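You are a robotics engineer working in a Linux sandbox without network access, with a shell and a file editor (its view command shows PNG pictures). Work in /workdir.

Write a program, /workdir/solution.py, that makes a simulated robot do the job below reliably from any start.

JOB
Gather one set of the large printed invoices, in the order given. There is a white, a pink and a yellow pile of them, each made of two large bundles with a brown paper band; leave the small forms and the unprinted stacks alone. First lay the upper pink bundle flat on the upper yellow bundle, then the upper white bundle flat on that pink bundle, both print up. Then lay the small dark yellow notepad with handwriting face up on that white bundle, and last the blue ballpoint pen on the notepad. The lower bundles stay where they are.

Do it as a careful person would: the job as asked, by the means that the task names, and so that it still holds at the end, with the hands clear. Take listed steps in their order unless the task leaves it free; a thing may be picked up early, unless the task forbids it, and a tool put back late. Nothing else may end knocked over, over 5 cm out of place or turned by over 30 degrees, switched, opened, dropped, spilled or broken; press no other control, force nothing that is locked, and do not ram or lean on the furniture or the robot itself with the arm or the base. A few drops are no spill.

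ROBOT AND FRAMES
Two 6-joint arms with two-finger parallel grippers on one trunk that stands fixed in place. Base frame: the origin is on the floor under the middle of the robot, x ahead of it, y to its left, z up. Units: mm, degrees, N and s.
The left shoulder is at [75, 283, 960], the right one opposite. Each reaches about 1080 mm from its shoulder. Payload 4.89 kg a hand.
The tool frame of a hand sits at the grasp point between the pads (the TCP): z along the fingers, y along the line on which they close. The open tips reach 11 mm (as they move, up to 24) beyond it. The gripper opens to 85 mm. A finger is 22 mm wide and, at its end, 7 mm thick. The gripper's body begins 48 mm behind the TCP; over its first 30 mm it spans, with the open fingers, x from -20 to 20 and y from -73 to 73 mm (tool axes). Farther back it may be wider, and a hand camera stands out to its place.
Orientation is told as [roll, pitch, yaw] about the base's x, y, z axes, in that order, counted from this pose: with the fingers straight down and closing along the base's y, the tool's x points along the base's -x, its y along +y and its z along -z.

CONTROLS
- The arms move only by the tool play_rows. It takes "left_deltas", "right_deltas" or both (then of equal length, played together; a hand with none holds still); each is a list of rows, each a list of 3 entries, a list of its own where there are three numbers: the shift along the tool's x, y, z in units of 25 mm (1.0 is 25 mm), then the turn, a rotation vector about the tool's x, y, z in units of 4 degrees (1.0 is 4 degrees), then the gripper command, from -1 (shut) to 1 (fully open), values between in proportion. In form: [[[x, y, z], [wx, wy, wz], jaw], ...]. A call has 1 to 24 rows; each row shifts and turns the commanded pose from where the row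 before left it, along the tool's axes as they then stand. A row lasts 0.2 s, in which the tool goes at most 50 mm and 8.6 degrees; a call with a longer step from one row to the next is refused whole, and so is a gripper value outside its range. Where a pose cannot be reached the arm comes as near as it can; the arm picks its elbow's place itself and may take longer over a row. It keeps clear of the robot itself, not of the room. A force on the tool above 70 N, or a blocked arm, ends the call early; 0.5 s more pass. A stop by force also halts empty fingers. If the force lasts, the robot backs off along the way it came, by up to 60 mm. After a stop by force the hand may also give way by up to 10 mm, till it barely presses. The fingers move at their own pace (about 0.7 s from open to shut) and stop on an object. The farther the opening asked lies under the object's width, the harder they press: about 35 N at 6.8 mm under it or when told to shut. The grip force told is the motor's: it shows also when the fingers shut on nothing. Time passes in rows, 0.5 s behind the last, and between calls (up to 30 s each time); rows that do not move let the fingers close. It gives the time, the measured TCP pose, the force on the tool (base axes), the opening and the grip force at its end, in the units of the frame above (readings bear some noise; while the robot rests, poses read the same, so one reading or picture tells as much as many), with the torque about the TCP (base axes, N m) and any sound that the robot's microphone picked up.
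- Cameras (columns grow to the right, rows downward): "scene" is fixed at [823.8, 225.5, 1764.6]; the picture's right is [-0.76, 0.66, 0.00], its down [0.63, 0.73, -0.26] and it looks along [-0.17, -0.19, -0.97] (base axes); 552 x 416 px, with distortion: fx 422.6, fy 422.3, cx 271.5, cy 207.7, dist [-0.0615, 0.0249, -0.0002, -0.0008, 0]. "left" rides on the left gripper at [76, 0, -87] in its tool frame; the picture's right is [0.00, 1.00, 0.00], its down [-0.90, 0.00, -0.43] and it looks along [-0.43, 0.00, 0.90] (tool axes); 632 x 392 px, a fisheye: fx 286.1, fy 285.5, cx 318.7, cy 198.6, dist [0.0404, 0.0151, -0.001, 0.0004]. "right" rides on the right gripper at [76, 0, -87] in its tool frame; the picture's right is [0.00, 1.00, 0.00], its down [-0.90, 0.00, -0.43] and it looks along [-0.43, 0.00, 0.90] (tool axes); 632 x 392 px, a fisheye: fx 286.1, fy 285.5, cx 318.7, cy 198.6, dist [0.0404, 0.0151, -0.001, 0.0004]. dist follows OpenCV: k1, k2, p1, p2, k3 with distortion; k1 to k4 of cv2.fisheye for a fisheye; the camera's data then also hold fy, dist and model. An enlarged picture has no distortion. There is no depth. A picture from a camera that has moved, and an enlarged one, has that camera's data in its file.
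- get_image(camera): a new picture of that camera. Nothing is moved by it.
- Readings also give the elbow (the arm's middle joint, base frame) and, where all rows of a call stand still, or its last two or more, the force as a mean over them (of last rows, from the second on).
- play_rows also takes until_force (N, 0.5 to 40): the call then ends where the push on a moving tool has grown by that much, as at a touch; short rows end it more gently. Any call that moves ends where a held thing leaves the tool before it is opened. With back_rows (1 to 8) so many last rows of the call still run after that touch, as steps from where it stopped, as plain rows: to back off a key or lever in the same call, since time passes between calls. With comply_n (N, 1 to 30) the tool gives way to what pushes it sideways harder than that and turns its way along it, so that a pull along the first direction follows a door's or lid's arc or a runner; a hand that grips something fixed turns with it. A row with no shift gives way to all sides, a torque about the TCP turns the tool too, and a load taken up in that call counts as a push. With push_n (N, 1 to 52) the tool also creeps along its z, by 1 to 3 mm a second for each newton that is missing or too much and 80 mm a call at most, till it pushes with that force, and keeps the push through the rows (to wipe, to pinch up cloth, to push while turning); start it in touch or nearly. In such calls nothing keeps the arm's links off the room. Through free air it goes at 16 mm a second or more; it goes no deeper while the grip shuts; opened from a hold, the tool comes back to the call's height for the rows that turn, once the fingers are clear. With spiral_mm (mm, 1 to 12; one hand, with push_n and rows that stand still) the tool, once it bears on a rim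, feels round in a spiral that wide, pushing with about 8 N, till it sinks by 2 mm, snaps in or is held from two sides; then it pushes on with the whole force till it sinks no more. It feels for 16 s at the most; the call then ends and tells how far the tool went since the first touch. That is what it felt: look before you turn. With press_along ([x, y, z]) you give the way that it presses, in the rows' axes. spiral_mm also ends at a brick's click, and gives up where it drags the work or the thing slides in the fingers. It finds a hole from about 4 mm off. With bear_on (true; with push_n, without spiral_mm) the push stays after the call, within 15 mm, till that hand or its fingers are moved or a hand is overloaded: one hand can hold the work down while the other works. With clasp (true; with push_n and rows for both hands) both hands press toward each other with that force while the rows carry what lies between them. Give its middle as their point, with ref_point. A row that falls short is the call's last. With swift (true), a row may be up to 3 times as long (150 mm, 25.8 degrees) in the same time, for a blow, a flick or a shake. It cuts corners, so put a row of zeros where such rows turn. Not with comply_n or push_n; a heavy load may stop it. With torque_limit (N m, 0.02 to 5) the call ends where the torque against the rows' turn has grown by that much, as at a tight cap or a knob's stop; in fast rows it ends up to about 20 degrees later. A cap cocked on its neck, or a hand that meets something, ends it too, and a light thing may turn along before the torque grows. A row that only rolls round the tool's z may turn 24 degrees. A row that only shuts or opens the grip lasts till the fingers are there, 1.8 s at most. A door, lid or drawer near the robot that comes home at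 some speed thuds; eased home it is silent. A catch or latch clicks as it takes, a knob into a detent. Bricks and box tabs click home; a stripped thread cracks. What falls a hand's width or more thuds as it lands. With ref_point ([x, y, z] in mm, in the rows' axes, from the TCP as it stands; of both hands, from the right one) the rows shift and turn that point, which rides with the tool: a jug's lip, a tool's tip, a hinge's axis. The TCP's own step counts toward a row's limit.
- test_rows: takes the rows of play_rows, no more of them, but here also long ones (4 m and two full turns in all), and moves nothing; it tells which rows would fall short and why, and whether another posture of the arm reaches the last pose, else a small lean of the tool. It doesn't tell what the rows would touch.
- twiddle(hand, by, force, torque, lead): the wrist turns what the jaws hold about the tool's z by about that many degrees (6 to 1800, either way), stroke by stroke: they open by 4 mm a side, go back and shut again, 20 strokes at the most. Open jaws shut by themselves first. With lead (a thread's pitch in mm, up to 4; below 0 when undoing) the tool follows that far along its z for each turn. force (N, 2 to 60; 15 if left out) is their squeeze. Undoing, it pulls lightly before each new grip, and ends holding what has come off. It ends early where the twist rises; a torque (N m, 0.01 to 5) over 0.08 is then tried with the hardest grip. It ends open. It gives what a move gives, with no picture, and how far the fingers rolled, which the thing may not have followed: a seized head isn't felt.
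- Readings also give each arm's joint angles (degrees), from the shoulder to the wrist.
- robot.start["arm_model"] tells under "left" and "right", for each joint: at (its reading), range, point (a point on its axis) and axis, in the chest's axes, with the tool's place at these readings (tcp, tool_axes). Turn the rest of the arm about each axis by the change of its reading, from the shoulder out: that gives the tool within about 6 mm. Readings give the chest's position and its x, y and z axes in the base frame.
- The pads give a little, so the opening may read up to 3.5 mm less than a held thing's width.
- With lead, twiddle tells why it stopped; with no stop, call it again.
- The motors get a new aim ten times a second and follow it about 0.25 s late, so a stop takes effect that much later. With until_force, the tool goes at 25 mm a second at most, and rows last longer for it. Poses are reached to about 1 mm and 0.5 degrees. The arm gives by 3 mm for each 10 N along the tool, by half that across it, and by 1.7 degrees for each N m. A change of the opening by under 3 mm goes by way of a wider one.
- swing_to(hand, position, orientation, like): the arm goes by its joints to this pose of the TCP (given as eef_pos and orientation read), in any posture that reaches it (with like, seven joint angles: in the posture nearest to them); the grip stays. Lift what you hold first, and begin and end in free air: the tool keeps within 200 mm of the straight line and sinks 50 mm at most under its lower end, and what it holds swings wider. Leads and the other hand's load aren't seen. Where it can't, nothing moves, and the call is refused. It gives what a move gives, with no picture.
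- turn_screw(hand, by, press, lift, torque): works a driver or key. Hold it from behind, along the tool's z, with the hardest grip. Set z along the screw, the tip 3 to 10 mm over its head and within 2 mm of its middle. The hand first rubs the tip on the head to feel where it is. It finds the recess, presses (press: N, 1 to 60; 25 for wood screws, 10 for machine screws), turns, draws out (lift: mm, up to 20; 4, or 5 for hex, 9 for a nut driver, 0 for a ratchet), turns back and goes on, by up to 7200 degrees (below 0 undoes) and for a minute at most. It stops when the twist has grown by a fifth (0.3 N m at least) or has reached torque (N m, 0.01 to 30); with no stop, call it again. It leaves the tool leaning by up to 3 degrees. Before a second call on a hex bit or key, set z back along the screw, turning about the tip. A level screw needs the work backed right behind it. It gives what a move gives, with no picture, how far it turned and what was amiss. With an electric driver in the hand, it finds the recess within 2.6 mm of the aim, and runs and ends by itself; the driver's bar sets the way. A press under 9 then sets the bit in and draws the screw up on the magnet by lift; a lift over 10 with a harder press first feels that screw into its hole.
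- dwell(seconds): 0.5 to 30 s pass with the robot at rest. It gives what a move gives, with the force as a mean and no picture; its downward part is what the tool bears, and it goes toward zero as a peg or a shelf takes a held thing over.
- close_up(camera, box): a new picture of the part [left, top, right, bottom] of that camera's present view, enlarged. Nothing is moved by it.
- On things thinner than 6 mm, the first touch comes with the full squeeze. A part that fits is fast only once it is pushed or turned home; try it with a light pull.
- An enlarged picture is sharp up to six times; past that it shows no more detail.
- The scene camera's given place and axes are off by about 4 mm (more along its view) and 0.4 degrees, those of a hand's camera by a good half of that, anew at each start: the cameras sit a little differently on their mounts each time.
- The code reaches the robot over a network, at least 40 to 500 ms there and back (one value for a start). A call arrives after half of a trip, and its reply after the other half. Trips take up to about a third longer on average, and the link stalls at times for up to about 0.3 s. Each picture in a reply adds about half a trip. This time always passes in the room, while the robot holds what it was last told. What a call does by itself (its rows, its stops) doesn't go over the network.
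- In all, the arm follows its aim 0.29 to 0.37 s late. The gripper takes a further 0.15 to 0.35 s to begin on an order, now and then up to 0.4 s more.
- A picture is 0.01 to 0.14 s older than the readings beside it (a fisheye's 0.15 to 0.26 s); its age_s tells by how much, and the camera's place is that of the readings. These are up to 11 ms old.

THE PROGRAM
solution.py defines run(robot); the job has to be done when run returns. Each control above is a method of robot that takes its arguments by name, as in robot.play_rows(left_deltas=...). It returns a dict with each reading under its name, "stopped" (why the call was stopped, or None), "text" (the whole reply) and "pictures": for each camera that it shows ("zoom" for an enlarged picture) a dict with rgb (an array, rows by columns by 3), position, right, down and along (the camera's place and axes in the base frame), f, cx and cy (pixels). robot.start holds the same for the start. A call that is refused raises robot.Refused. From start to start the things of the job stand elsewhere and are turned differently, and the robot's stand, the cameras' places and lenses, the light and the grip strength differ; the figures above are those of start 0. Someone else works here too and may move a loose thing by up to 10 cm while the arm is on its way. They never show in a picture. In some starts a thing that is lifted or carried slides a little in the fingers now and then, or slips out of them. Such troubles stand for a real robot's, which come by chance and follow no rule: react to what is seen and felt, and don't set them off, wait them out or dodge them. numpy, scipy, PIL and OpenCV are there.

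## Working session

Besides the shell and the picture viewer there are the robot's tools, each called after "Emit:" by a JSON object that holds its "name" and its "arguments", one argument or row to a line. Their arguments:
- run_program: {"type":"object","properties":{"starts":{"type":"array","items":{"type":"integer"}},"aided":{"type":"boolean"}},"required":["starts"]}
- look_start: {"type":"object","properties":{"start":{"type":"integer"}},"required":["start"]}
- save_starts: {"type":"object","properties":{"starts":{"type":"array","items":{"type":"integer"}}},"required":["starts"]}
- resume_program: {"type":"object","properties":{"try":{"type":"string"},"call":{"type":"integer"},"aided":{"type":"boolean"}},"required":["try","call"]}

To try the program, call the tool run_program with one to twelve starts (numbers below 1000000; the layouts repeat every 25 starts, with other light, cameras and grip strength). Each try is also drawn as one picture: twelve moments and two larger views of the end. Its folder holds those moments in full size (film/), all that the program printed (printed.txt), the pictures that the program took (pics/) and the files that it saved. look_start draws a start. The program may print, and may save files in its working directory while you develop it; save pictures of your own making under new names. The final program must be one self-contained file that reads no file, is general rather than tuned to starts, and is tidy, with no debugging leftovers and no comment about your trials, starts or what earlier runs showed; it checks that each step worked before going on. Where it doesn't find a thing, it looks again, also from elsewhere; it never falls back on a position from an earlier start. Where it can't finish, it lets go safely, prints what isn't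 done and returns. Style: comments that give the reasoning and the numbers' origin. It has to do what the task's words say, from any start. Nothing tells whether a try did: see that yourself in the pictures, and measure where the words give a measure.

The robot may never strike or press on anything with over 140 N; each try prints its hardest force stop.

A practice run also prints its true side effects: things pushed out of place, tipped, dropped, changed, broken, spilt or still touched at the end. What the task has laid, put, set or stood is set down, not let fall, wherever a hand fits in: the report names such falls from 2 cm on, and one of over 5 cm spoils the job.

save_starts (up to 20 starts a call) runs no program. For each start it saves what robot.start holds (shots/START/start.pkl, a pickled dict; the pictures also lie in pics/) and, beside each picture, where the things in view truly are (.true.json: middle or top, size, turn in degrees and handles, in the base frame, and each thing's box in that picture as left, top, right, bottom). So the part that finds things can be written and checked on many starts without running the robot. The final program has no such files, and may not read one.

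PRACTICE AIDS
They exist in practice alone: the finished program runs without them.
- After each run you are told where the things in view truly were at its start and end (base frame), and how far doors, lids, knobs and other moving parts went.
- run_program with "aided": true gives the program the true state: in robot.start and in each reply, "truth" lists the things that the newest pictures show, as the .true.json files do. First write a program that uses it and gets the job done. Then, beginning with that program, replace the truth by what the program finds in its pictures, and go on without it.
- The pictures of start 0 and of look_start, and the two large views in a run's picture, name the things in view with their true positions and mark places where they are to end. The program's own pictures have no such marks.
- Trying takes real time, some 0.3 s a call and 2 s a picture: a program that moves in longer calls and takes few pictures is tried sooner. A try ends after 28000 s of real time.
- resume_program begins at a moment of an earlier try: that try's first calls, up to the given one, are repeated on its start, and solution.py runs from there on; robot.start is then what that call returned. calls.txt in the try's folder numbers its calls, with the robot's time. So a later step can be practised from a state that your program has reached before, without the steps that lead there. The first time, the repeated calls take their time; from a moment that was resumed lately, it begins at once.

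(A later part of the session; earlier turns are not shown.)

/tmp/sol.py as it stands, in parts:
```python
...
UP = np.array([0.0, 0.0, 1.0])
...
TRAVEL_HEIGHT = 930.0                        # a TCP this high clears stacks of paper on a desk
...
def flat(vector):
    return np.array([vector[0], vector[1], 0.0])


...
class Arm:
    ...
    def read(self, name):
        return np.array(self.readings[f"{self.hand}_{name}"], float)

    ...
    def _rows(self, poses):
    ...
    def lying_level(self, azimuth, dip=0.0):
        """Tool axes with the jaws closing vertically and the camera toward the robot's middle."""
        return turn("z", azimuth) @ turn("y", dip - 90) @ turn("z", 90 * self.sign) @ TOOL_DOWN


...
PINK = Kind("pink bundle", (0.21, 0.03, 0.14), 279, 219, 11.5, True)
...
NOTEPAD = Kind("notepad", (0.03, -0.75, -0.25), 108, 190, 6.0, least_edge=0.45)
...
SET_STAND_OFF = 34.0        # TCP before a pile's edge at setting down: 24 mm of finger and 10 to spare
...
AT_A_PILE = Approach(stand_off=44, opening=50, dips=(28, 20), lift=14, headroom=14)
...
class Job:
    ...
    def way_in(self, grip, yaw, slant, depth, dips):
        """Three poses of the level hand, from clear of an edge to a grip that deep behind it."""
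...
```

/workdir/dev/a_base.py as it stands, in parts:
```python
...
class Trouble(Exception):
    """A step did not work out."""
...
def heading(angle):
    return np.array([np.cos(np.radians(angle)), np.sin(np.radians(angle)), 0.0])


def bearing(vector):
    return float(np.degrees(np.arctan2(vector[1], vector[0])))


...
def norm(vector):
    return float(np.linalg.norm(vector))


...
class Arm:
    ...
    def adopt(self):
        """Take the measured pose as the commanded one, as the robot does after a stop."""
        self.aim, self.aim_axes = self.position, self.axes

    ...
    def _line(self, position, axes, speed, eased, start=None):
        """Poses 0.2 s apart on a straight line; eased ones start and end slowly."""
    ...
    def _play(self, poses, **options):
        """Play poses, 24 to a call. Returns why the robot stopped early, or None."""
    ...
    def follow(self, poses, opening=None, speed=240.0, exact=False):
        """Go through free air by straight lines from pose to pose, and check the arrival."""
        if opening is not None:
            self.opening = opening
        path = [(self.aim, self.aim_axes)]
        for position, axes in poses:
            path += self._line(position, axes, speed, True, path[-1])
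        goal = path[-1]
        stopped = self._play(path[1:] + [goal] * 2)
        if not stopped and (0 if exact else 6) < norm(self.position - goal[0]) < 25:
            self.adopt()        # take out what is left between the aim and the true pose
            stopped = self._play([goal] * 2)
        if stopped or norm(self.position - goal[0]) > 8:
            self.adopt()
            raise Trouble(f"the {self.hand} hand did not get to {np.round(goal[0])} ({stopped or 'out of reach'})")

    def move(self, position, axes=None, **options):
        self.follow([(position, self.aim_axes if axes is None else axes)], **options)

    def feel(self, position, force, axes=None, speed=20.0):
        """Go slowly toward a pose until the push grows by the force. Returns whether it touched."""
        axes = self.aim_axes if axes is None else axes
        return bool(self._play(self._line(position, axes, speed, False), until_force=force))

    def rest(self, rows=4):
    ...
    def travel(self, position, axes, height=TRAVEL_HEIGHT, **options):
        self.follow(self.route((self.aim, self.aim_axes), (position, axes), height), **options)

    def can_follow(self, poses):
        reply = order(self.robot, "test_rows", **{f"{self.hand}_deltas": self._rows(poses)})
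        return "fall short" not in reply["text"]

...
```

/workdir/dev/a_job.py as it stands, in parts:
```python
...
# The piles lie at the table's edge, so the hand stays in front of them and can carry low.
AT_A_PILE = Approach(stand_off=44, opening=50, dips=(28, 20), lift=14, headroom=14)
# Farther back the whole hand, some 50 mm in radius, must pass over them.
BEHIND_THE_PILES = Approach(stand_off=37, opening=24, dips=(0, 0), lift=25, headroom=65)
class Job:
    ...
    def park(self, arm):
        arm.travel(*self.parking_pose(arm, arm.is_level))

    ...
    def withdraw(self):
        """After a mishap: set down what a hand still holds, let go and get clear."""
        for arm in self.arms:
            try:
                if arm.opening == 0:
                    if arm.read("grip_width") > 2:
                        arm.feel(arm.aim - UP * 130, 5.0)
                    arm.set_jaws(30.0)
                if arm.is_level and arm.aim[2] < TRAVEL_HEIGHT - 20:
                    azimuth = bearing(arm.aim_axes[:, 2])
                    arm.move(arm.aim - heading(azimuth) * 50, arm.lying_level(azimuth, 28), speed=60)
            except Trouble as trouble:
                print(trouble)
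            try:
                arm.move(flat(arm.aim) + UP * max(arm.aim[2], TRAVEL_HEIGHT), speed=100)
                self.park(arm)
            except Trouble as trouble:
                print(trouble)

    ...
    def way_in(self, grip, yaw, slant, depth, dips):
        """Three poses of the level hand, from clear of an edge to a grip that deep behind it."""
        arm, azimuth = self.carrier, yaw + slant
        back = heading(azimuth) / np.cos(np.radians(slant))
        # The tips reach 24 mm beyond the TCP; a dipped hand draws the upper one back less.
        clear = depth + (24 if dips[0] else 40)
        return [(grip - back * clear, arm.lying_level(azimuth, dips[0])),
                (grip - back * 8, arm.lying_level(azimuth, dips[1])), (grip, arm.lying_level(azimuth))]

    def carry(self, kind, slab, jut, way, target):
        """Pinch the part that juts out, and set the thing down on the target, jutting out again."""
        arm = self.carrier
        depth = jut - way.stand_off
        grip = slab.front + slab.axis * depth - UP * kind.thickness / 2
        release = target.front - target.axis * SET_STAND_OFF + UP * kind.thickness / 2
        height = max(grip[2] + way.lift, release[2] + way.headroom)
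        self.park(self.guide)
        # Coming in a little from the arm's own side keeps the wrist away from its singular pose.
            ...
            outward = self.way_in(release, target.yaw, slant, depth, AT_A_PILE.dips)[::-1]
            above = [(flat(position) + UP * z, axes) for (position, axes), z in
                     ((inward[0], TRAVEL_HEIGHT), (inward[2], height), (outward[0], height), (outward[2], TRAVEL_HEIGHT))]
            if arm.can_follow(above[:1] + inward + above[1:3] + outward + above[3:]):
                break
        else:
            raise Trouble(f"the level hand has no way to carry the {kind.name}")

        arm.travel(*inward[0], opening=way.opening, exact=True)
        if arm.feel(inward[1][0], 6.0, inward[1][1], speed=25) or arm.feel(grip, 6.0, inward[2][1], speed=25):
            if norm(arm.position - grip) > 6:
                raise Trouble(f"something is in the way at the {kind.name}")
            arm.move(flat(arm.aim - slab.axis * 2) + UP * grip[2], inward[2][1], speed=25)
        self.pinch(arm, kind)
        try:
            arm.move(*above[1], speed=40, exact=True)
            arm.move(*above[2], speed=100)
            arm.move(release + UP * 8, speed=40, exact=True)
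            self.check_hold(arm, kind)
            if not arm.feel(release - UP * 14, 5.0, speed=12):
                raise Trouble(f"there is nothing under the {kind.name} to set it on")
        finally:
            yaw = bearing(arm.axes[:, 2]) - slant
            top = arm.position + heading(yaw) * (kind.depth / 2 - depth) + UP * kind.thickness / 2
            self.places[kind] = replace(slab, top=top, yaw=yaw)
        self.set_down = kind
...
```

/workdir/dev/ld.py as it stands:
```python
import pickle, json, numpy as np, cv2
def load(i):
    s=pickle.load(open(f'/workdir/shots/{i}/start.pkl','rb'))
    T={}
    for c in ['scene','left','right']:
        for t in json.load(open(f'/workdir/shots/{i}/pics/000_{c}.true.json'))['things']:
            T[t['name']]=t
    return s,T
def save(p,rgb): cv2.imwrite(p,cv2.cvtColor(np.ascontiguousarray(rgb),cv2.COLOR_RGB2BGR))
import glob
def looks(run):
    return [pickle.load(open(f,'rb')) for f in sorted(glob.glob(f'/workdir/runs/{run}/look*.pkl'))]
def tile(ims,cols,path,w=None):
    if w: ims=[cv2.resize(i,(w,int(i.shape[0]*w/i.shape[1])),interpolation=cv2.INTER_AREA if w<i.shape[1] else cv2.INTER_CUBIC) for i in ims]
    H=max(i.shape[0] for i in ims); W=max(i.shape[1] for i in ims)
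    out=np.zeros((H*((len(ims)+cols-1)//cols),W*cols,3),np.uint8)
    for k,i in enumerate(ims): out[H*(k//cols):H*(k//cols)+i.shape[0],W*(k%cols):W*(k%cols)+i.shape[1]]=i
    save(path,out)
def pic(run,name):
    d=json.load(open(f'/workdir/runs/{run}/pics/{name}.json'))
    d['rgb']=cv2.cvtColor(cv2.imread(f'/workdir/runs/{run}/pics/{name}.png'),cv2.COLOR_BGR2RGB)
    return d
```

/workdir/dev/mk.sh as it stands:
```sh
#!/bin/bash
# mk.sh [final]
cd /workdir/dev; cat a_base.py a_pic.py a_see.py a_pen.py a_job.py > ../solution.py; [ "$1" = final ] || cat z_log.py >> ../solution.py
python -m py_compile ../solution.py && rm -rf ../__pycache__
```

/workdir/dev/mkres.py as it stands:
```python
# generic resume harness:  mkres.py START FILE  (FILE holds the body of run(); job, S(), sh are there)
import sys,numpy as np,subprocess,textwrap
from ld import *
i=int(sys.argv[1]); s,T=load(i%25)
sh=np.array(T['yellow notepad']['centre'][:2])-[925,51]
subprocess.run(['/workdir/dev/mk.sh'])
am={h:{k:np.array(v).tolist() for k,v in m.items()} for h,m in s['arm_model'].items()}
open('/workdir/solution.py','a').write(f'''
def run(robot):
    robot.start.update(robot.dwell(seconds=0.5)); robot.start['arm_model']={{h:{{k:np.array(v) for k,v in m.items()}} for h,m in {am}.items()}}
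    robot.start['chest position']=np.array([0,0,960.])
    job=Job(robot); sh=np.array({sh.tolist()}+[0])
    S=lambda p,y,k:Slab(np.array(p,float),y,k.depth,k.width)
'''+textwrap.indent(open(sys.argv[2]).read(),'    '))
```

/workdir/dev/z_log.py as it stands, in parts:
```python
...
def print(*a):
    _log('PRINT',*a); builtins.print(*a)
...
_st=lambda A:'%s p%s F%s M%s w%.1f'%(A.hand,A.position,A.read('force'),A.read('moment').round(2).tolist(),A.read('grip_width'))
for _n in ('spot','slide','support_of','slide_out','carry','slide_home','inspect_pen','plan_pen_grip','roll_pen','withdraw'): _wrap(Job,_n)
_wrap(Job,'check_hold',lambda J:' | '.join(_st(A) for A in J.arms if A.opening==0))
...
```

```bash
cat > /tmp/body.py <<'E'
import re
arm=job.carrier=job.arms[1]; job.guide=job.arms[0]; arm.is_level=True
def T(poses):
    t=robot.test_rows(right_deltas=arm._rows(poses))['text']
    m=re.search(r'fall short: (row [\d, ]+)\(row \d+: ([^;]*); short by ([\d.]+) mm and ([\d.]+)',t)
    return 'ok' if not m else '%s %s %s/%s'%(m.group(1).strip(),m.group(2)[-12:],m.group(3),m.group(4))
jut=77; way=AT_A_PILE; kind=PINK
for dx in (0,-8):
  slab=S([566.8+dx,57.8,783.4],1.2,PINK); target=S([634.8+dx,-215.3,785],-5.7,PINK)
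  depth = jut - way.stand_off
  grip = slab.front + slab.axis * depth - UP * kind.thickness / 2
  release = target.front - target.axis * SET_STAND_OFF + UP * kind.thickness / 2
  height = max(grip[2] + way.lift, release[2] + way.headroom)
  for slant in (20,25,30):
    out=[]
    for dips in ((28,20),(20,20),(36,20)):
        inward = job.way_in(grip, slab.yaw, slant, depth, way.dips)
        outward = job.way_in(release, target.yaw, slant, depth, dips)[::-1]
        above = [(flat(position) + UP * z, axes) for (position, axes), z in ((inward[0], TRAVEL_HEIGHT), (inward[2], height), (outward[0], height), (outward[2], TRAVEL_HEIGHT))]
        poses=above[:1] + inward + above[1:3] + outward
        p,ax=outward[2]
        out.append(str(dips)+' '+T(poses+above[3:]))
        if dips==(28,20):
            out.append('steps '+T(poses+[(p+UP*z,ax) for z in (10,20,40,60,80,100,120,140)]))
            out.append('side '+T(poses+[(p+np.array([0,60,30]),ax),(p+np.array([0,60,140]),ax)]))
            out.append('fwd '+T(poses+[(p+np.array([0,0,45]),ax),(p+np.array([60,0,140]),ax)]))
    print(dx,slant,' | '.join(out))
E
cd /workdir/dev; python mkres.py 6 /tmp/body.py
```

```text
(no output)
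```

Emit:
{"name": "resume_program", "arguments": {
  "try": "019_start6",
  "call": 22
}}

```text
start 6: the program ran to its end; ended at 77 s after 37 calls; force stops 0; side effects: none; picture: runs/021_start6/film.png
truly, at the start (base frame, mm): banded pink invoice bundle 01257 middle [646.0, 63.0, 777.0], turned -89.0 degrees; banded yellow invoice bundle 01257 middle [638.0, -213.0, 777.0], turned -96.0 degrees; banded white invoice bundle 01257 middle [652.0, 291.0, 778.0], turned -90.0 degrees; yellow notepad middle [875.0, 101.0, 842.0], turned -90.0 degrees; blue ballpoint pen middle [823.0, 212.0, 766.0], turned -106.0 degrees; banded yellow invoice bundle 01401 middle [639.0, -212.0, 766.0], turned -96.0 degrees; banded white invoice bundle 01401 middle [650.0, 290.0, 766.0], turned -90.0 degrees; banded pink invoice bundle 01401 middle [648.0, 64.0, 766.0], turned -89.0 degrees; small clear cup middle [872.0, 312.0, 778.0], turned -90.0 degrees; gathered invoice stack middle [655.0, -468.0, 784.0], turned -96.0 degrees; face-down pink sheet 01248 middle [662.0, -474.0, 793.0], its own corners [[513.0, -568.0, 793.0], [533.0, -353.0, 793.0], [811.0, -380.0, 793.0], [790.0, -595.0, 793.0]], 100% lying open; gathered invoice stack middle [648.0, -462.0, 768.0], turned -97.0 degrees; face-down yellow sheet 01249 middle [666.0, -497.0, 794.0], its own corners [[506.0, -571.0, 794.0], [554.0, -361.0, 793.0], [826.0, -423.0, 793.0], [777.0, -634.0, 792.0]], 100% lying open; face-down pink sheet 01249 middle [653.0, -503.0, 794.0], its own corners [[493.0, -577.0, 794.0], [541.0, -367.0, 794.0], [813.0, -429.0, 794.0], [764.0, -640.0, 792.0]], 100% lying open; green rag middle [956.0, 480.0, 776.0], its own corners [[857.0, 619.0, 763.0], [865.0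, 346.0, 761.0], [1063.0, 366.0, 761.0], [1056.0, 609.0, 761.0]], 56% lying open; grey rag middle [982.0, 431.0, 762.0], its own corners [[900.0, 488.0, 761.0], [919.0, 353.0, 761.0], [1069.0, 375.0, 762.0], [1041.0, 511.0, 761.0]], 92% lying open
truly, at the end (base frame, mm): banded pink invoice bundle 01257 middle [569.0, 61.0, 777.0], turned -89.0 degrees; banded yellow invoice bundle 01257 middle [638.0, -213.0, 777.0], turned -96.0 degrees; banded white invoice bundle 01257 middle [652.0, 291.0, 778.0], turned -90.0 degrees; yellow notepad middle [875.0, 101.0, 842.0], turned -90.0 degrees; blue ballpoint pen middle [823.0, 212.0, 766.0], turned -106.0 degrees; black rag middle [560.0, -778.0, 772.0], its own corners [[491.0, -825.0, 763.0], [631.0, -821.0, 764.0], [622.0, -730.0, 761.0], [487.0, -739.0, 757.0]], 66% lying open; banded white invoice bundle 01401 middle [650.0, 290.0, 766.0], turned -90.0 degrees; blank white slip stack middle [622.0, -659.0, 776.0], turned -98.0 degrees; topmost face-down pink sheet 01250 middle [671.0, -570.0, 794.0], its own corners [[509.0, -641.0, 793.0], [562.0, -432.0, 795.0], [832.0, -499.0, 794.0], [780.0, -709.0, 790.0]], 100% lying open; face-down yellow sheet 01250 middle [670.0, -569.0, 794.0], its own corners [[509.0, -640.0, 793.0], [561.0, -431.0, 795.0], [832.0, -498.0, 794.0], [780.0, -708.0, 790.0]], 100% lying open; face-down white sheet 01250 middle [670.0, -568.0, 794.0], its own corners [[508.0, -639.0, 793.0], [561.0, -430.0, 794.0], [831.0, -497.0, 793.0], [779.0, -707.0, 789.0]], 100% lying open; red rag middle [528.0, -883.0, 770.0], its own corners [[514.0, -812.0, 762.0], [519.0, -954.0, 762.0], [548.0, -949.0, 765.0], [547.0, -817.0, 766.0]], 68% lying open; face-down white sheet 01249 middle [668.0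, -530.0, 793.0], its own corners [[513.0, -615.0, 793.0], [547.0, -402.0, 793.0], [823.0, -445.0, 793.0], [789.0, -659.0, 791.0]], 100% lying open; face-down pink sheet 01249 middle [653.0, -503.0, 794.0], its own corners [[493.0, -577.0, 794.0], [541.0, -367.0, 794.0], [813.0, -429.0, 794.0], [764.0, -640.0, 792.0]], 100% lying open; paper clip middle [673.0, -790.0, 761.0], turned -150.0 degrees; face-down yellow sheet 01249 middle [666.0, -497.0, 794.0], its own corners [[506.0, -571.0, 794.0], [554.0, -361.0, 793.0], [826.0, -423.0, 793.0], [777.0, -634.0, 792.0]], 100% lying open
0 20 (28, 20) ok | steps ok | side ok | fwd ok | (20, 20) row 10 robot's body 88.0/0.0 | (36, 20) ok
0 25 (28, 20) row 10 robot's body 129.0/0.0 | steps row 11, 12, 13, 14, 15, 16, 17 robot's body 10.0/0.0 | side ok | fwd row 10, 11 robot's body 34.0/0.0 | (20, 20) row 10 robot's body 138.0/0.0 | (36, 20) ok
0 30 (28, 20) row 9, 10 robot's body 9.0/1.0 | steps row 9, 10, 11, 12, 13, 14, 15, 16, 17 robot's body 9.0/1.0 | side row 9 robot's body 9.0/1.0 | fwd row 9, 10, 11 robot's body 9.0/1.0 | (20, 20) row 9, 10 robot's body 12.0/0.0 | (36, 20) ok
-8 20 (28, 20) row 4, 6, 7, 8, 9, 10 robot's body 2.0/5.0 | steps row 4, 6, 7, 8, 9, 10, 11, 12, 13, 14, 15, 16, 17 robot's body 2.0/5.0 | side row 4, 6, 7, 8, 9, 10, 11 robot's body 2.0/5.0 | fwd row 4, 6, 7, 8, 9, 10, 11 robot's body 2.0/5.0 | (20, 20) row 4, 6, 7, 8, 9, 10 robot's body 2.0/5.0 | (36, 20) row 4, 6, 7, 8, 9, 10 robot's body 2.0/5.0
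-8 25 (28, 20) row 9, 10 robot's body 5.0/1.0 | steps row 9, 10, 11, 12, 13, 14, 15, 16, 17 robot's body 5.0/1.0 | side row 9 robot's body 5.0/1.0 | fwd row 9, 10, 11 robot's body 5.0/1.0 | (20, 20) row 9, 10 robot's body 6.0/0.0 | (36, 20) ok
-8 30 (28, 20) row 9, 10 robot's body 17.0/3.0 | steps row 9, 10, 11, 12, 13, 14, 15, 16, 17 robot's body 17.0/3.0 | side row 9 robot's body 17.0/3.0 | fwd row 9, 10, 11 robot's body 17.0/3.0 | (20, 20) row 9, 10 robot's body 18.0/0.0 | (36, 20) row 10 robot's body 135.0/0.0
```

```bash
cd /workdir/dev && python - <<'E'
def sub(f,a,b,n=1):
    s=open(f).read(); assert s.count(a)==1,(f,a); open(f,'w').write(s.replace(a,b))
sub('a_job.py','dips=(28, 20)','dips=(36, 20)')
sub('a_job.py','''        # The tips reach 24 mm beyond the TCP; a dipped hand draws the upper one back less.
        clear = depth + (24 if dips[0] else 40)
        return [(grip - back * clear, arm.lying_level(azimuth, dips[0])),
                (grip - back * 8, arm.lying_level(azimuth, dips[1])), (grip, arm.lying_level(azimuth))]
''','''        # The tips reach 24 mm beyond the TCP. A dipped hand has drawn the lower one back already,
        # but must rise to keep the upper one off the paper.
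        clear = grip - back * (depth + 24) + UP * 8 if dips[0] else grip - back * (depth + 40)
        return [(clear, arm.lying_level(azimuth, dips[0])),
                (grip - back * 8, arm.lying_level(azimuth, dips[1])), (grip, arm.lying_level(azimuth))]
''')
E
cat > /tmp/body.py <<'E'
import re
arm=job.carrier=job.arms[1]; job.guide=job.arms[0]; arm.is_level=True
def T(poses):
    t=robot.test_rows(right_deltas=arm._rows(poses))['text']
    m=re.search(r'fall short: row (\d+)',t)
    return 'ok' if not m else m.group(1)
cases={'6pink':(PINK,[568,60,783.4],1,[638,-213,783],-6),'6white':(PINK,[574,291,783.4],0,[638,-213,794.5],-6),'6pad':(NOTEPAD,[860,100,845],1,[638,-213,806],-6),
 '2pink':(PINK,[568,39,783.4],-1,[638,313,783],6),'2white':(PINK,[574,-191,783.4],0,[638,313,794.5],6),'2pad':(NOTEPAD,[860,0,845],-1,[638,313,806],6),
 'x0pink':(PINK,[568,-11,783.4],-1,[638,263,783],6),'x0white':(PINK,[574,-241,783.4],0,[638,263,794.5],6),
 '0white':(PINK,[624,-241,783.4],0,[688,263,794.5],6),'3pink':(PINK,[618,60,783.4],1,[688,-213,783],-6)}
for name,(kind,p,y,q,yq) in cases.items():
  way,jut=(AT_A_PILE,78) if kind.banded else (BEHIND_THE_PILES,40); out=[]
  for dx in (0,-6,-12):
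    d=np.array([dx,0,0]); slab=S(p+d,y,kind); target=S(q+d,yq,PINK)
    depth = jut - way.stand_off
    grip = slab.front + slab.axis * depth - UP * kind.thickness / 2
    release = target.front - target.axis * SET_STAND_OFF + UP * kind.thickness / 2
    height = max(grip[2] + way.lift, release[2] + way.headroom); o=[]
    for slant in (10,15,20,25,30,35):
        inward = job.way_in(grip, slab.yaw, slant, depth, way.dips)
        outward = job.way_in(release, target.yaw, slant, depth, AT_A_PILE.dips)[::-1]
        above = [(flat(position) + UP * z, axes) for (position, axes), z in ((inward[0], TRAVEL_HEIGHT), (inward[2], height), (outward[0], height), (outward[2], TRAVEL_HEIGHT))]
        o.append(T(above[:1] + inward + above[1:3] + outward+above[3:]))
    out.append('%d: %s'%(dx,' '.join(o)))
  print(name,' | '.join(out))
E
python mkres.py 6 /tmp/body.py
```

```text
(no output)
```

Emit:
{"name": "resume_program", "arguments": {
  "try": "019_start6",
  "call": 22
}}

```text
start 6: the program ran to its end; ended at 143 s after 181 calls; force stops 0; side effects: none; picture: runs/022_start6/film.png
truly, at the start (base frame, mm): banded pink invoice bundle 01257 middle [646.0, 63.0, 777.0], turned -89.0 degrees; banded yellow invoice bundle 01257 middle [638.0, -213.0, 777.0], turned -96.0 degrees; banded white invoice bundle 01257 middle [652.0, 291.0, 778.0], turned -90.0 degrees; yellow notepad middle [875.0, 101.0, 842.0], turned -90.0 degrees; blue ballpoint pen middle [823.0, 212.0, 766.0], turned -106.0 degrees; banded yellow invoice bundle 01401 middle [639.0, -212.0, 766.0], turned -96.0 degrees; banded white invoice bundle 01401 middle [650.0, 290.0, 766.0], turned -90.0 degrees; banded pink invoice bundle 01401 middle [648.0, 64.0, 766.0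], turned -89.0 degrees; small clear cup middle [872.0, 312.0, 778.0], turned -90.0 degrees; gathered invoice stack middle [655.0, -468.0, 784.0], turned -96.0 degrees; face-down pink sheet 01248 middle [662.0, -474.0, 793.0], its own corners [[513.0, -568.0, 793.0], [533.0, -353.0, 793.0], [811.0, -380.0, 793.0], [790.0, -595.0, 793.0]], 100% lying open; gathered invoice stack middle [648.0, -462.0, 768.0], turned -97.0 degrees; face-down yellow sheet 01249 middle [666.0, -497.0, 794.0], its own corners [[506.0, -571.0, 794.0], [554.0, -361.0, 793.0], [826.0, -423.0, 793.0], [777.0, -634.0, 792.0]], 100% lying open; face-down pink sheet 01249 middle [653.0, -503.0, 794.0], its own corners [[493.0, -577.0, 794.0], [541.0, -367.0, 794.0], [813.0, -429.0, 794.0], [764.0, -640.0, 792.0]], 100% lying open; green rag middle [956.0, 480.0, 776.0], its own corners [[857.0, 619.0, 763.0], [865.0, 346.0, 761.0], [1063.0, 366.0, 761.0], [1056.0, 609.0, 761.0]], 56% lying open; grey rag middle [982.0, 431.0, 762.0], its own corners [[900.0, 488.0, 761.0], [919.0, 353.0, 761.0], [1069.0, 375.0, 762.0], [1041.0, 511.0, 761.0]], 92% lying open
truly, at the end (base frame, mm): banded pink invoice bundle 01257 middle [569.0, 61.0, 777.0], turned -89.0 degrees; banded yellow invoice bundle 01257 middle [638.0, -213.0, 777.0], turned -96.0 degrees; banded white invoice bundle 01257 middle [652.0, 291.0, 778.0], turned -90.0 degrees; yellow notepad middle [875.0, 101.0, 842.0], turned -90.0 degrees; blue ballpoint pen middle [823.0, 212.0, 766.0], turned -106.0 degrees; black rag middle [560.0, -778.0, 772.0], its own corners [[491.0, -825.0, 763.0], [631.0, -821.0, 764.0], [622.0, -730.0, 761.0], [487.0, -739.0, 757.0]], 66% lying open; banded white invoice bundle 01401 middle [650.0,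 290.0, 766.0], turned -90.0 degrees; blank white slip stack middle [622.0, -659.0, 776.0], turned -98.0 degrees; topmost face-down pink sheet 01250 middle [671.0, -570.0, 794.0], its own corners [[509.0, -641.0, 793.0], [562.0, -432.0, 795.0], [832.0, -499.0, 794.0], [780.0, -709.0, 790.0]], 100% lying open; face-down yellow sheet 01250 middle [670.0, -569.0, 794.0], its own corners [[509.0, -640.0, 793.0], [561.0, -431.0, 795.0], [832.0, -498.0, 794.0], [780.0, -708.0, 790.0]], 100% lying open; face-down white sheet 01250 middle [670.0, -568.0, 794.0], its own corners [[508.0, -639.0, 793.0], [561.0, -430.0, 794.0], [831.0, -497.0, 793.0], [779.0, -707.0, 789.0]], 100% lying open; red rag middle [528.0, -883.0, 770.0], its own corners [[514.0, -812.0, 762.0], [519.0, -954.0, 762.0], [548.0, -949.0, 765.0], [547.0, -817.0, 766.0]], 68% lying open; face-down white sheet 01249 middle [668.0, -530.0, 793.0], its own corners [[513.0, -615.0, 793.0], [547.0, -402.0, 793.0], [823.0, -445.0, 793.0], [789.0, -659.0, 791.0]], 100% lying open; face-down pink sheet 01249 middle [653.0, -503.0, 794.0], its own corners [[493.0, -577.0, 794.0], [541.0, -367.0, 794.0], [813.0, -429.0, 794.0], [764.0, -640.0, 792.0]], 100% lying open; paper clip middle [673.0, -790.0, 761.0], turned -150.0 degrees; face-down yellow sheet 01249 middle [666.0, -497.0, 794.0], its own corners [[506.0, -571.0, 794.0], [554.0, -361.0, 793.0], [826.0, -423.0, 793.0], [777.0, -634.0, 792.0]], 100% lying open
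6pink 0: ok ok ok ok ok ok | -6: 4 4 8 ok ok 9 | -12: 4 4 4 7 9 9
6white 0: 2 ok ok ok ok ok | -6: 2 6 7 ok ok ok | -12: 2 4 6 7 ok 9
6pad 0: ok ok ok ok ok ok | -6: 7 7 ok ok ok ok | -12: 7 7 7 ok ok ok
2pink 0: 4 ok ok ok ok ok | -6: 4 4 ok ok ok ok | -12: 4 4 4 ok ok ok
2white 0: ok ok ok ok ok ok | -6: 4 ok ok ok ok ok | -12: 4 4 ok ok ok ok
2pad 0: ok ok ok ok ok ok | -6: ok ok ok ok ok ok | -12: 7 ok ok ok ok ok
x0pink 0: 4 ok ok ok ok ok | -6: 4 4 ok ok ok ok | -12: 4 4 4 ok ok ok
x0white 0: ok ok 2 2 2 ok | -6: 4 2 2 2 2 ok | -12: 4 2 2 2 2 2
0white 0: ok ok ok ok ok ok | -6: ok ok ok ok ok ok | -12: ok ok ok ok ok ok
3pink 0: ok ok ok ok ok ok | -6: ok ok ok ok ok ok | -12: ok ok ok ok ok ok
```

```bash
cd /workdir/dev && python - <<'E'
def sub(f,a,b,n=1):
    s=open(f).read(); assert s.count(a)==1,(f,a); open(f,'w').write(s.replace(a,b))
s=open('a_job.py').read()
i=s.index('    def carry(self, kind'); j=s.index('        arm.travel(*inward[0], opening')
s=s[:i]+'''    def plan_carry(self, grip, release, yaws, depth, height, way):
        """The level hand's slant, its way in to the grip and its way out from the release. Coming
        in from the arm's own side keeps the wrist off its singular pose and off the robot's
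        stand; a plan that would also work 6 mm nearer to the robot is preferred."""
        arm = self.carrier
        at = lambda pose, z: (flat(pose[0]) + UP * z, pose[1])
        for margins, slant in product(((6, 0), (0,)), -arm.sign * np.array([15, 25, 30, 20, 35, 0])):
            inward = self.way_in(grip, yaws[0], slant, depth, way.dips)
            outward = self.way_in(release, yaws[1], slant, depth, AT_A_PILE.dips)[::-1]
            path = [at(inward[0], TRAVEL_HEIGHT), *inward, at(inward[2], height),
                    at(outward[0], height), *outward, at(outward[2], TRAVEL_HEIGHT)]
            if all(arm.can_follow([(position - heading(0) * margin, axes) for position, axes in path])
                   for margin in margins):
                return slant, inward, outward
        raise Trouble("the level hand has no way to carry")

    def carry(self, kind, slab, jut, way, target):
        """Pinch the part that juts out, and set the thing down on the target, jutting out again."""
        arm = self.carrier
        depth = jut - way.stand_off
        grip = slab.front + slab.axis * depth - UP * kind.thickness / 2
        release = target.front - target.axis * SET_STAND_OFF + UP * kind.thickness / 2
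        height = max(grip[2] + way.lift, release[2] + way.headroom)
        self.park(self.guide)
        slant, inward, outward = self.plan_carry(grip, release, (slab.yaw, target.yaw), depth, height, way)

'''+s[j:]
open('a_job.py','w').write(s)
sub('a_job.py','''            arm.move(*above[1], speed=40, exact=True)
            arm.move(*above[2], speed=100)
''','''            arm.move(flat(grip) + UP * height, inward[2][1], speed=40, exact=True)
            arm.move(flat(release) + UP * height, outward[0][1], speed=100)
''')
sub('a_job.py','''                    azimuth = bearing(arm.aim_axes[:, 2])
                    arm.move(arm.aim - heading(azimuth) * 50, arm.lying_level(azimuth, 28), speed=60)
''','''                    azimuth = bearing(arm.aim_axes[:, 2])
                    dipped = arm.lying_level(azimuth, AT_A_PILE.dips[0])
                    arm.move(arm.aim - heading(azimuth) * 55 + UP * 8, dipped, opening=50.0, speed=60)
''')
sub('a_base.py','''        stopped = self._play(path[1:] + [goal] * 2)
''','''        stopped = self._play(path[1:] + [goal] * 2)
        if stopped and "held thing" in stopped and self.opening > 0:
            # Open fingers that were splayed on paper count as holding it, so leaving it is no loss.
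            return self.follow(poses, speed=speed, exact=exact)
''')
sub('a_base.py','''        return bool(self._play(self._line(position, axes, speed, False), until_force=force))
''','''        touched = bool(self._play(self._line(position, axes, speed, False), until_force=force))
        if norm(self.position - self.aim) > 8:      # it was out of reach
            self.adopt()
        return touched
''')
sub('z_log.py',"'slide_out','carry'","'slide_out','plan_carry','carry'")
sub('z_inj.py','>150]','>60]')
E
cat > inj_plans.txt <<'E'
[dict(pen=[0.7,0.6,0.9]),
 dict(pen=[0.76,0.5,0.9]),
 dict(pen=[0.2,0.55,0.4]),
 dict(pen=[0.62,0.3,0.5])]
E
rm -rf /tmp/inj/*; ./mk.sh; cat z_inj.py >> ../solution.py; python -m py_compile ../solution.py
```

```text
(no output)
```

Emit:
{"name": "run_program", "arguments": {
  "starts": [6,2,5,7],
  "aided": true
}}

```text
start 6: the program ran to its end; ended at 617 s after 241 calls; force stops 0; side effects: blue ballpoint pen was let fall 4 cm into its place; picture: runs/023_start6/film.png
truly, at the start (base frame, mm): banded pink invoice bundle 01257 middle [646.0, 63.0, 777.0], turned -89.0 degrees; banded yellow invoice bundle 01257 middle [638.0, -213.0, 777.0], turned -96.0 degrees; banded white invoice bundle 01257 middle [652.0, 291.0, 778.0], turned -90.0 degrees; yellow notepad middle [875.0, 101.0, 842.0], turned -90.0 degrees; blue ballpoint pen middle [823.0, 212.0, 766.0], turned -106.0 degrees; banded yellow invoice bundle 01401 middle [639.0, -212.0, 766.0], turned -96.0 degrees; banded white invoice bundle 01401 middle [650.0, 290.0, 766.0], turned -90.0 degrees; banded pink invoice bundle 01401 middle [648.0, 64.0, 766.0], turned -89.0 degrees; small clear cup middle [872.0, 312.0, 778.0], turned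 -90.0 degrees; gathered invoice stack middle [655.0, -468.0, 784.0], turned -96.0 degrees; face-down pink sheet 01248 middle [662.0, -474.0, 793.0], its own corners [[513.0, -568.0, 793.0], [533.0, -353.0, 793.0], [811.0, -380.0, 793.0], [790.0, -595.0, 793.0]], 100% lying open; gathered invoice stack middle [648.0, -462.0, 768.0], turned -97.0 degrees; face-down yellow sheet 01249 middle [666.0, -497.0, 794.0], its own corners [[506.0, -571.0, 794.0], [554.0, -361.0, 793.0], [826.0, -423.0, 793.0], [777.0, -634.0, 792.0]], 100% lying open; face-down pink sheet 01249 middle [653.0, -503.0, 794.0], its own corners [[493.0, -577.0, 794.0], [541.0, -367.0, 794.0], [813.0, -429.0, 794.0], [764.0, -640.0, 792.0]], 100% lying open; green rag middle [956.0, 480.0, 776.0], its own corners [[857.0, 619.0, 763.0], [865.0, 346.0, 761.0], [1063.0, 366.0, 761.0], [1056.0, 609.0, 761.0]], 56% lying open; grey rag middle [982.0, 431.0, 762.0], its own corners [[900.0, 488.0, 761.0], [919.0, 353.0, 761.0], [1069.0, 375.0, 762.0], [1041.0, 511.0, 761.0]], 92% lying open
truly, at the end (base frame, mm): banded pink invoice bundle 01257 middle [637.0, -215.0, 788.0], turned -95.0 degrees; banded yellow invoice bundle 01257 middle [639.0, -213.0, 777.0], turned -95.0 degrees; banded white invoice bundle 01257 middle [636.0, -214.0, 800.0], turned -95.0 degrees; yellow notepad middle [637.0, -217.0, 809.0], turned -96.0 degrees; blue ballpoint pen middle [634.0, -219.0, 816.0], turned -95.0 degrees; face-down pink sheet 01248 middle [662.0, -474.0, 793.0], its own corners [[513.0, -568.0, 793.0], [533.0, -353.0, 793.0], [811.0, -380.0, 793.0], [790.0, -595.0, 793.0]], 100% lying open; gathered invoice stack middle [655.0, -468.0, 784.0], turned -96.0 degrees; face-down pink sheet 01249 middle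 [653.0, -503.0, 794.0], its own corners [[493.0, -577.0, 794.0], [541.0, -367.0, 794.0], [813.0, -429.0, 794.0], [764.0, -640.0, 792.0]], 100% lying open; face-down yellow sheet 01249 middle [666.0, -497.0, 794.0], its own corners [[506.0, -571.0, 794.0], [554.0, -361.0, 793.0], [826.0, -423.0, 793.0], [777.0, -634.0, 792.0]], 100% lying open; gathered invoice stack middle [648.0, -462.0, 768.0], turned -97.0 degrees; face-down white sheet 01249 middle [668.0, -530.0, 793.0], its own corners [[513.0, -615.0, 793.0], [547.0, -402.0, 793.0], [823.0, -445.0, 793.0], [789.0, -659.0, 791.0]], 100% lying open; banded yellow invoice bundle 01401 middle [639.0, -212.0, 766.0], turned -95.0 degrees; face-down white sheet 01250 middle [670.0, -568.0, 794.0], its own corners [[508.0, -639.0, 793.0], [561.0, -430.0, 794.0], [831.0, -497.0, 793.0], [779.0, -707.0, 789.0]], 100% lying open; face-down yellow sheet 01250 middle [670.0, -569.0, 794.0], its own corners [[509.0, -640.0, 793.0], [561.0, -431.0, 795.0], [832.0, -498.0, 794.0], [780.0, -708.0, 790.0]], 100% lying open; topmost face-down pink sheet 01250 middle [671.0, -570.0, 794.0], its own corners [[509.0, -641.0, 793.0], [562.0, -432.0, 795.0], [832.0, -499.0, 794.0], [780.0, -709.0, 790.0]], 100% lying open
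PLAN 1 {'pen': [0.76, 0.5, 0.9]}
INJECTED drop of pen at 0.76 [685.9 -75.6 887.8]
INJECTED drop of pen at 0.50 [ 667.7 -133.3  887.7]
INJECTED drop of pen at 0.90 [ 638.9 -213.6  888. ]
The set is gathered.

start 2: the program ran to its end; ended at 768 s after 346 calls; force stops 0; side effects: none; picture: runs/023_start2/film.png
truly, at the start (base frame, mm): banded pink invoice bundle 01257 middle [646.0, -37.0, 777.0], turned -89.0 degrees; banded yellow invoice bundle 01257 middle [638.0, -313.0, 777.0], turned -96.0 degrees; banded white invoice bundle 01257 middle [652.0, 191.0, 778.0], turned -90.0 degrees; yellow notepad middle [875.0, 1.0, 842.0], turned -90.0 degrees; blue ballpoint pen middle [879.0, 136.0, 766.0], turned 1.0 degrees; banded yellow invoice bundle 01401 middle [639.0, -312.0, 766.0], turned -96.0 degrees; banded white invoice bundle 01401 middle [650.0, 190.0, 766.0], turned -90.0 degrees; banded pink invoice bundle 01401 middle [647.0, -36.0, 766.0], turned -89.0 degrees; gathered invoice stack middle [655.0, -568.0, 784.0], turned -96.0 degrees; face-down pink sheet 01248 middle [662.0, -574.0, 793.0], its own corners [[513.0, -668.0, 793.0], [533.0, -453.0, 793.0], [811.0, -480.0, 793.0], [790.0, -695.0, 793.0]], 100% lying open; gathered invoice stack middle [648.0, -562.0, 768.0], turned -97.0 degrees; face-down yellow sheet 01249 middle [666.0, -597.0, 794.0], its own corners [[506.0, -671.0, 794.0], [554.0, -461.0, 793.0], [826.0, -523.0, 793.0], [777.0, -734.0, 792.0]], 100% lying open; face-down pink sheet 01249 middle [653.0, -603.0, 794.0], its own corners [[493.0, -677.0, 794.0], [541.0, -467.0, 794.0], [813.0, -529.0, 794.0], [764.0, -740.0, 792.0]], 100% lying open; grey card box lid middle [948.0, -144.0, 809.0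], turned -91.0 degrees; grey card box middle [948.0, -144.0, 786.0], turned -91.0 degrees; face-down white sheet 01249 middle [668.0, -630.0, 793.0], its own corners [[513.0, -715.0, 793.0], [547.0, -502.0, 793.0], [823.0, -545.0, 793.0], [789.0, -759.0, 791.0]], 100% lying open
truly, at the end (base frame, mm): banded pink invoice bundle 01257 middle [640.0, -313.0, 788.0], turned -95.0 degrees; banded yellow invoice bundle 01257 middle [639.0, -313.0, 777.0], turned -95.0 degrees; banded white invoice bundle 01257 middle [642.0, -312.0, 800.0], turned -95.0 degrees; yellow notepad middle [644.0, -314.0, 809.0], turned -96.0 degrees; blue ballpoint pen middle [639.0, -317.0, 817.0], turned -95.0 degrees; banded yellow invoice bundle 01401 middle [639.0, -312.0, 766.0], turned -95.0 degrees; face-down pink sheet 01248 middle [662.0, -574.0, 793.0], its own corners [[513.0, -668.0, 793.0], [533.0, -453.0, 793.0], [811.0, -480.0, 793.0], [790.0, -695.0, 793.0]], 100% lying open; gathered invoice stack middle [655.0, -568.0, 784.0], turned -96.0 degrees; gathered invoice stack middle [648.0, -562.0, 768.0], turned -97.0 degrees; face-down yellow sheet 01249 middle [666.0, -597.0, 794.0], its own corners [[506.0, -671.0, 794.0], [554.0, -461.0, 793.0], [826.0, -523.0, 793.0], [777.0, -734.0, 792.0]], 100% lying open; face-down pink sheet 01249 middle [653.0, -603.0, 794.0], its own corners [[493.0, -677.0, 794.0], [541.0, -467.0, 794.0], [813.0, -529.0, 794.0], [764.0, -740.0, 792.0]], 100% lying open; face-down white sheet 01249 middle [668.0, -630.0, 793.0], its own corners [[513.0, -715.0, 793.0], [547.0, -502.0, 793.0], [823.0, -545.0, 793.0], [789.0, -759.0, 791.0]], 100% lying open
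PLAN 3 {'pen': [0.62, 0.3, 0.5]}
the left hand did not get to [826. 147. 888.] (stopped in row 12 (left hand): the held thing left the tool; the commanded pose is now the measured one)
the pen is not in the hand
INJECTED drop of pen at 0.62 [ 741.7 -120.2  887.2]
INJECTED drop of pen at 0.30 [ 716.9 -130.   887.4]
INJECTED drop of pen at 0.50 [ 698.3 -235.1  888.8]
The set is gathered.

start 5: the program ran to its end; ended at 585 s after 254 calls; force stops 0; side effects: blue ballpoint pen was let fall 5 cm into its place; picture: runs/023_start5/film.png
truly, at the start (base frame, mm): banded pink invoice bundle 01257 middle [696.0, 13.0, 777.0], turned -89.0 degrees; banded yellow invoice bundle 01257 middle [688.0, -263.0, 777.0], turned -96.0 degrees; banded white invoice bundle 01257 middle [702.0, 241.0, 778.0], turned -90.0 degrees; yellow notepad middle [925.0, 51.0, 842.0], turned -90.0 degrees; blue ballpoint pen middle [943.0, 213.0, 766.0], turned -3.0 degrees; banded yellow invoice bundle 01401 middle [689.0, -262.0, 766.0], turned -96.0 degrees; banded white invoice bundle 01401 middle [700.0, 240.0, 766.0], turned -90.0 degrees; banded pink invoice bundle 01401 middle [698.0, 14.0, 766.0], turned -89.0 degrees
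truly, at the end (base frame, mm): banded pink invoice bundle 01257 middle [690.0, -261.0, 788.0], turned -95.0 degrees; banded yellow invoice bundle 01257 middle [689.0, -263.0, 777.0], turned -95.0 degrees; banded white invoice bundle 01257 middle [688.0, -260.0, 800.0], turned -95.0 degrees; yellow notepad middle [694.0, -261.0, 809.0], turned -93.0 degrees; blue ballpoint pen middle [689.0, -261.0, 817.0], turned -93.0 degrees; banded yellow invoice bundle 01401 middle [689.0, -262.0, 766.0], turned -95.0 degrees; face-down pink sheet 01248 middle [712.0, -524.0, 793.0], its own corners [[563.0, -618.0, 793.0], [583.0, -403.0, 793.0], [861.0, -430.0, 793.0], [840.0, -645.0, 793.0]], 100% lying open; gathered invoice stack middle [705.0, -518.0, 784.0], turned -96.0 degrees; face-down pink sheet 01249 middle [703.0, -553.0, 794.0], its own corners [[543.0, -627.0, 794.0], [591.0, -417.0, 794.0], [863.0, -479.0, 794.0], [814.0, -690.0, 792.0]], 100% lying open; gathered invoice stack middle [698.0, -512.0, 768.0], turned -97.0 degrees; face-down yellow sheet 01249 middle [716.0, -547.0, 794.0], its own corners [[556.0, -621.0, 794.0], [604.0, -411.0, 793.0], [876.0, -473.0, 793.0], [827.0, -684.0, 792.0]], 100% lying open; face-down white sheet 01249 middle [718.0, -580.0, 793.0], its own corners [[563.0, -665.0, 793.0], [597.0, -452.0, 793.0], [873.0, -495.0, 793.0], [839.0, -709.0, 791.0]], 100% lying open; face-down white sheet 01250 middle [720.0, -618.0, 794.0], its own corners [[558.0, -689.0, 793.0], [611.0, -480.0, 794.0], [881.0, -547.0, 793.0], [829.0, -757.0, 789.0]], 100% lying open; face-down yellow sheet 01250 middle [720.0, -619.0, 794.0], its own corners [[559.0, -690.0, 793.0], [611.0, -481.0, 795.0], [882.0, -548.0, 794.0], [830.0, -758.0, 790.0]], 100%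 lying open; topmost face-down pink sheet 01250 middle [721.0, -620.0, 794.0], its own corners [[559.0, -691.0, 793.0], [612.0, -482.0, 795.0], [882.0, -549.0, 794.0], [830.0, -759.0, 790.0]], 100% lying open
PLAN 0 {'pen': [0.7, 0.6, 0.9]}
INJECTED drop of pen at 0.70 [752.3 -81.2 887.6]
INJECTED drop of pen at 0.60 [ 719.1 -183.4  888.7]
INJECTED drop of pen at 0.90 [ 694.1 -256.2  889.1]
The set is gathered.

start 7: the program ran to its end; ended at 735 s after 302 calls; force stops 0; side effects: pen was dropped, not set down; blue ballpoint pen was let fall 7 cm into its place; picture: runs/023_start7/film.png
truly, at the start (base frame, mm): banded pink invoice bundle 01257 middle [746.0, -37.0, 777.0], turned -89.0 degrees; banded yellow invoice bundle 01257 middle [738.0, -313.0, 777.0], turned -96.0 degrees; banded white invoice bundle 01257 middle [752.0, 191.0, 778.0], turned -90.0 degrees; yellow notepad middle [975.0, 1.0, 842.0], turned -90.0 degrees; blue ballpoint pen middle [975.0, 134.0, 766.0], turned -180.0 degrees; banded yellow invoice bundle 01401 middle [739.0, -312.0, 766.0], turned -96.0 degrees; banded white invoice bundle 01401 middle [750.0, 190.0, 766.0], turned -90.0 degrees; banded pink invoice bundle 01401 middle [747.0, -36.0, 766.0], turned -89.0 degrees; gathered invoice stack middle [755.0, -568.0, 784.0], turned -96.0 degrees; face-down pink sheet 01248 middle [762.0, -574.0, 793.0], its own corners [[613.0, -668.0, 793.0], [633.0, -453.0, 793.0], [911.0, -480.0, 793.0], [890.0, -695.0, 793.0]], 100% lying open; gathered invoice stack middle [748.0, -562.0, 768.0], turned -97.0 degrees
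truly, at the end (base frame, mm): banded pink invoice bundle 01257 middle [739.0, -313.0, 788.0], turned -95.0 degrees; banded yellow invoice bundle 01257 middle [739.0, -313.0, 777.0], turned -95.0 degrees; banded white invoice bundle 01257 middle [740.0, -313.0, 800.0], turned -95.0 degrees; yellow notepad middle [742.0, -314.0, 809.0], turned -93.0 degrees; blue ballpoint pen middle [915.0, 20.0, 766.0], turned 100.0 degrees; banded yellow invoice bundle 01401 middle [739.0, -312.0, 766.0], turned -95.0 degrees; face-down pink sheet 01248 middle [762.0, -574.0, 793.0], its own corners [[613.0, -668.0, 793.0], [633.0, -453.0, 793.0], [911.0, -480.0, 793.0], [890.0, -695.0, 793.0]], 100% lying open; gathered invoice stack middle [755.0, -568.0, 784.0], turned -96.0 degrees; gathered invoice stack middle [748.0, -562.0, 768.0], turned -97.0 degrees; face-down pink sheet 01249 middle [753.0, -603.0, 794.0], its own corners [[593.0, -677.0, 794.0], [641.0, -467.0, 794.0], [913.0, -529.0, 794.0], [864.0, -740.0, 792.0]], 100% lying open; face-down yellow sheet 01249 middle [766.0, -597.0, 794.0], its own corners [[606.0, -671.0, 794.0], [654.0, -461.0, 793.0], [926.0, -523.0, 793.0], [877.0, -734.0, 792.0]], 100% lying open
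PLAN 2 {'pen': [0.2, 0.55, 0.4]}
INJECTED drop of pen at 0.20 [887.2  63.1 889. ]
the fingers do not get down to the pen
the fingers do not get down to the pen
the fingers do not get down to the pen
the fingers do not get down to the pen
the fingers do not get down to the pen
the fingers do not get down to the pen
the fingers do not get down to the pen
Stopped: no success in 8 attempts. Not done: pen on notepad
```

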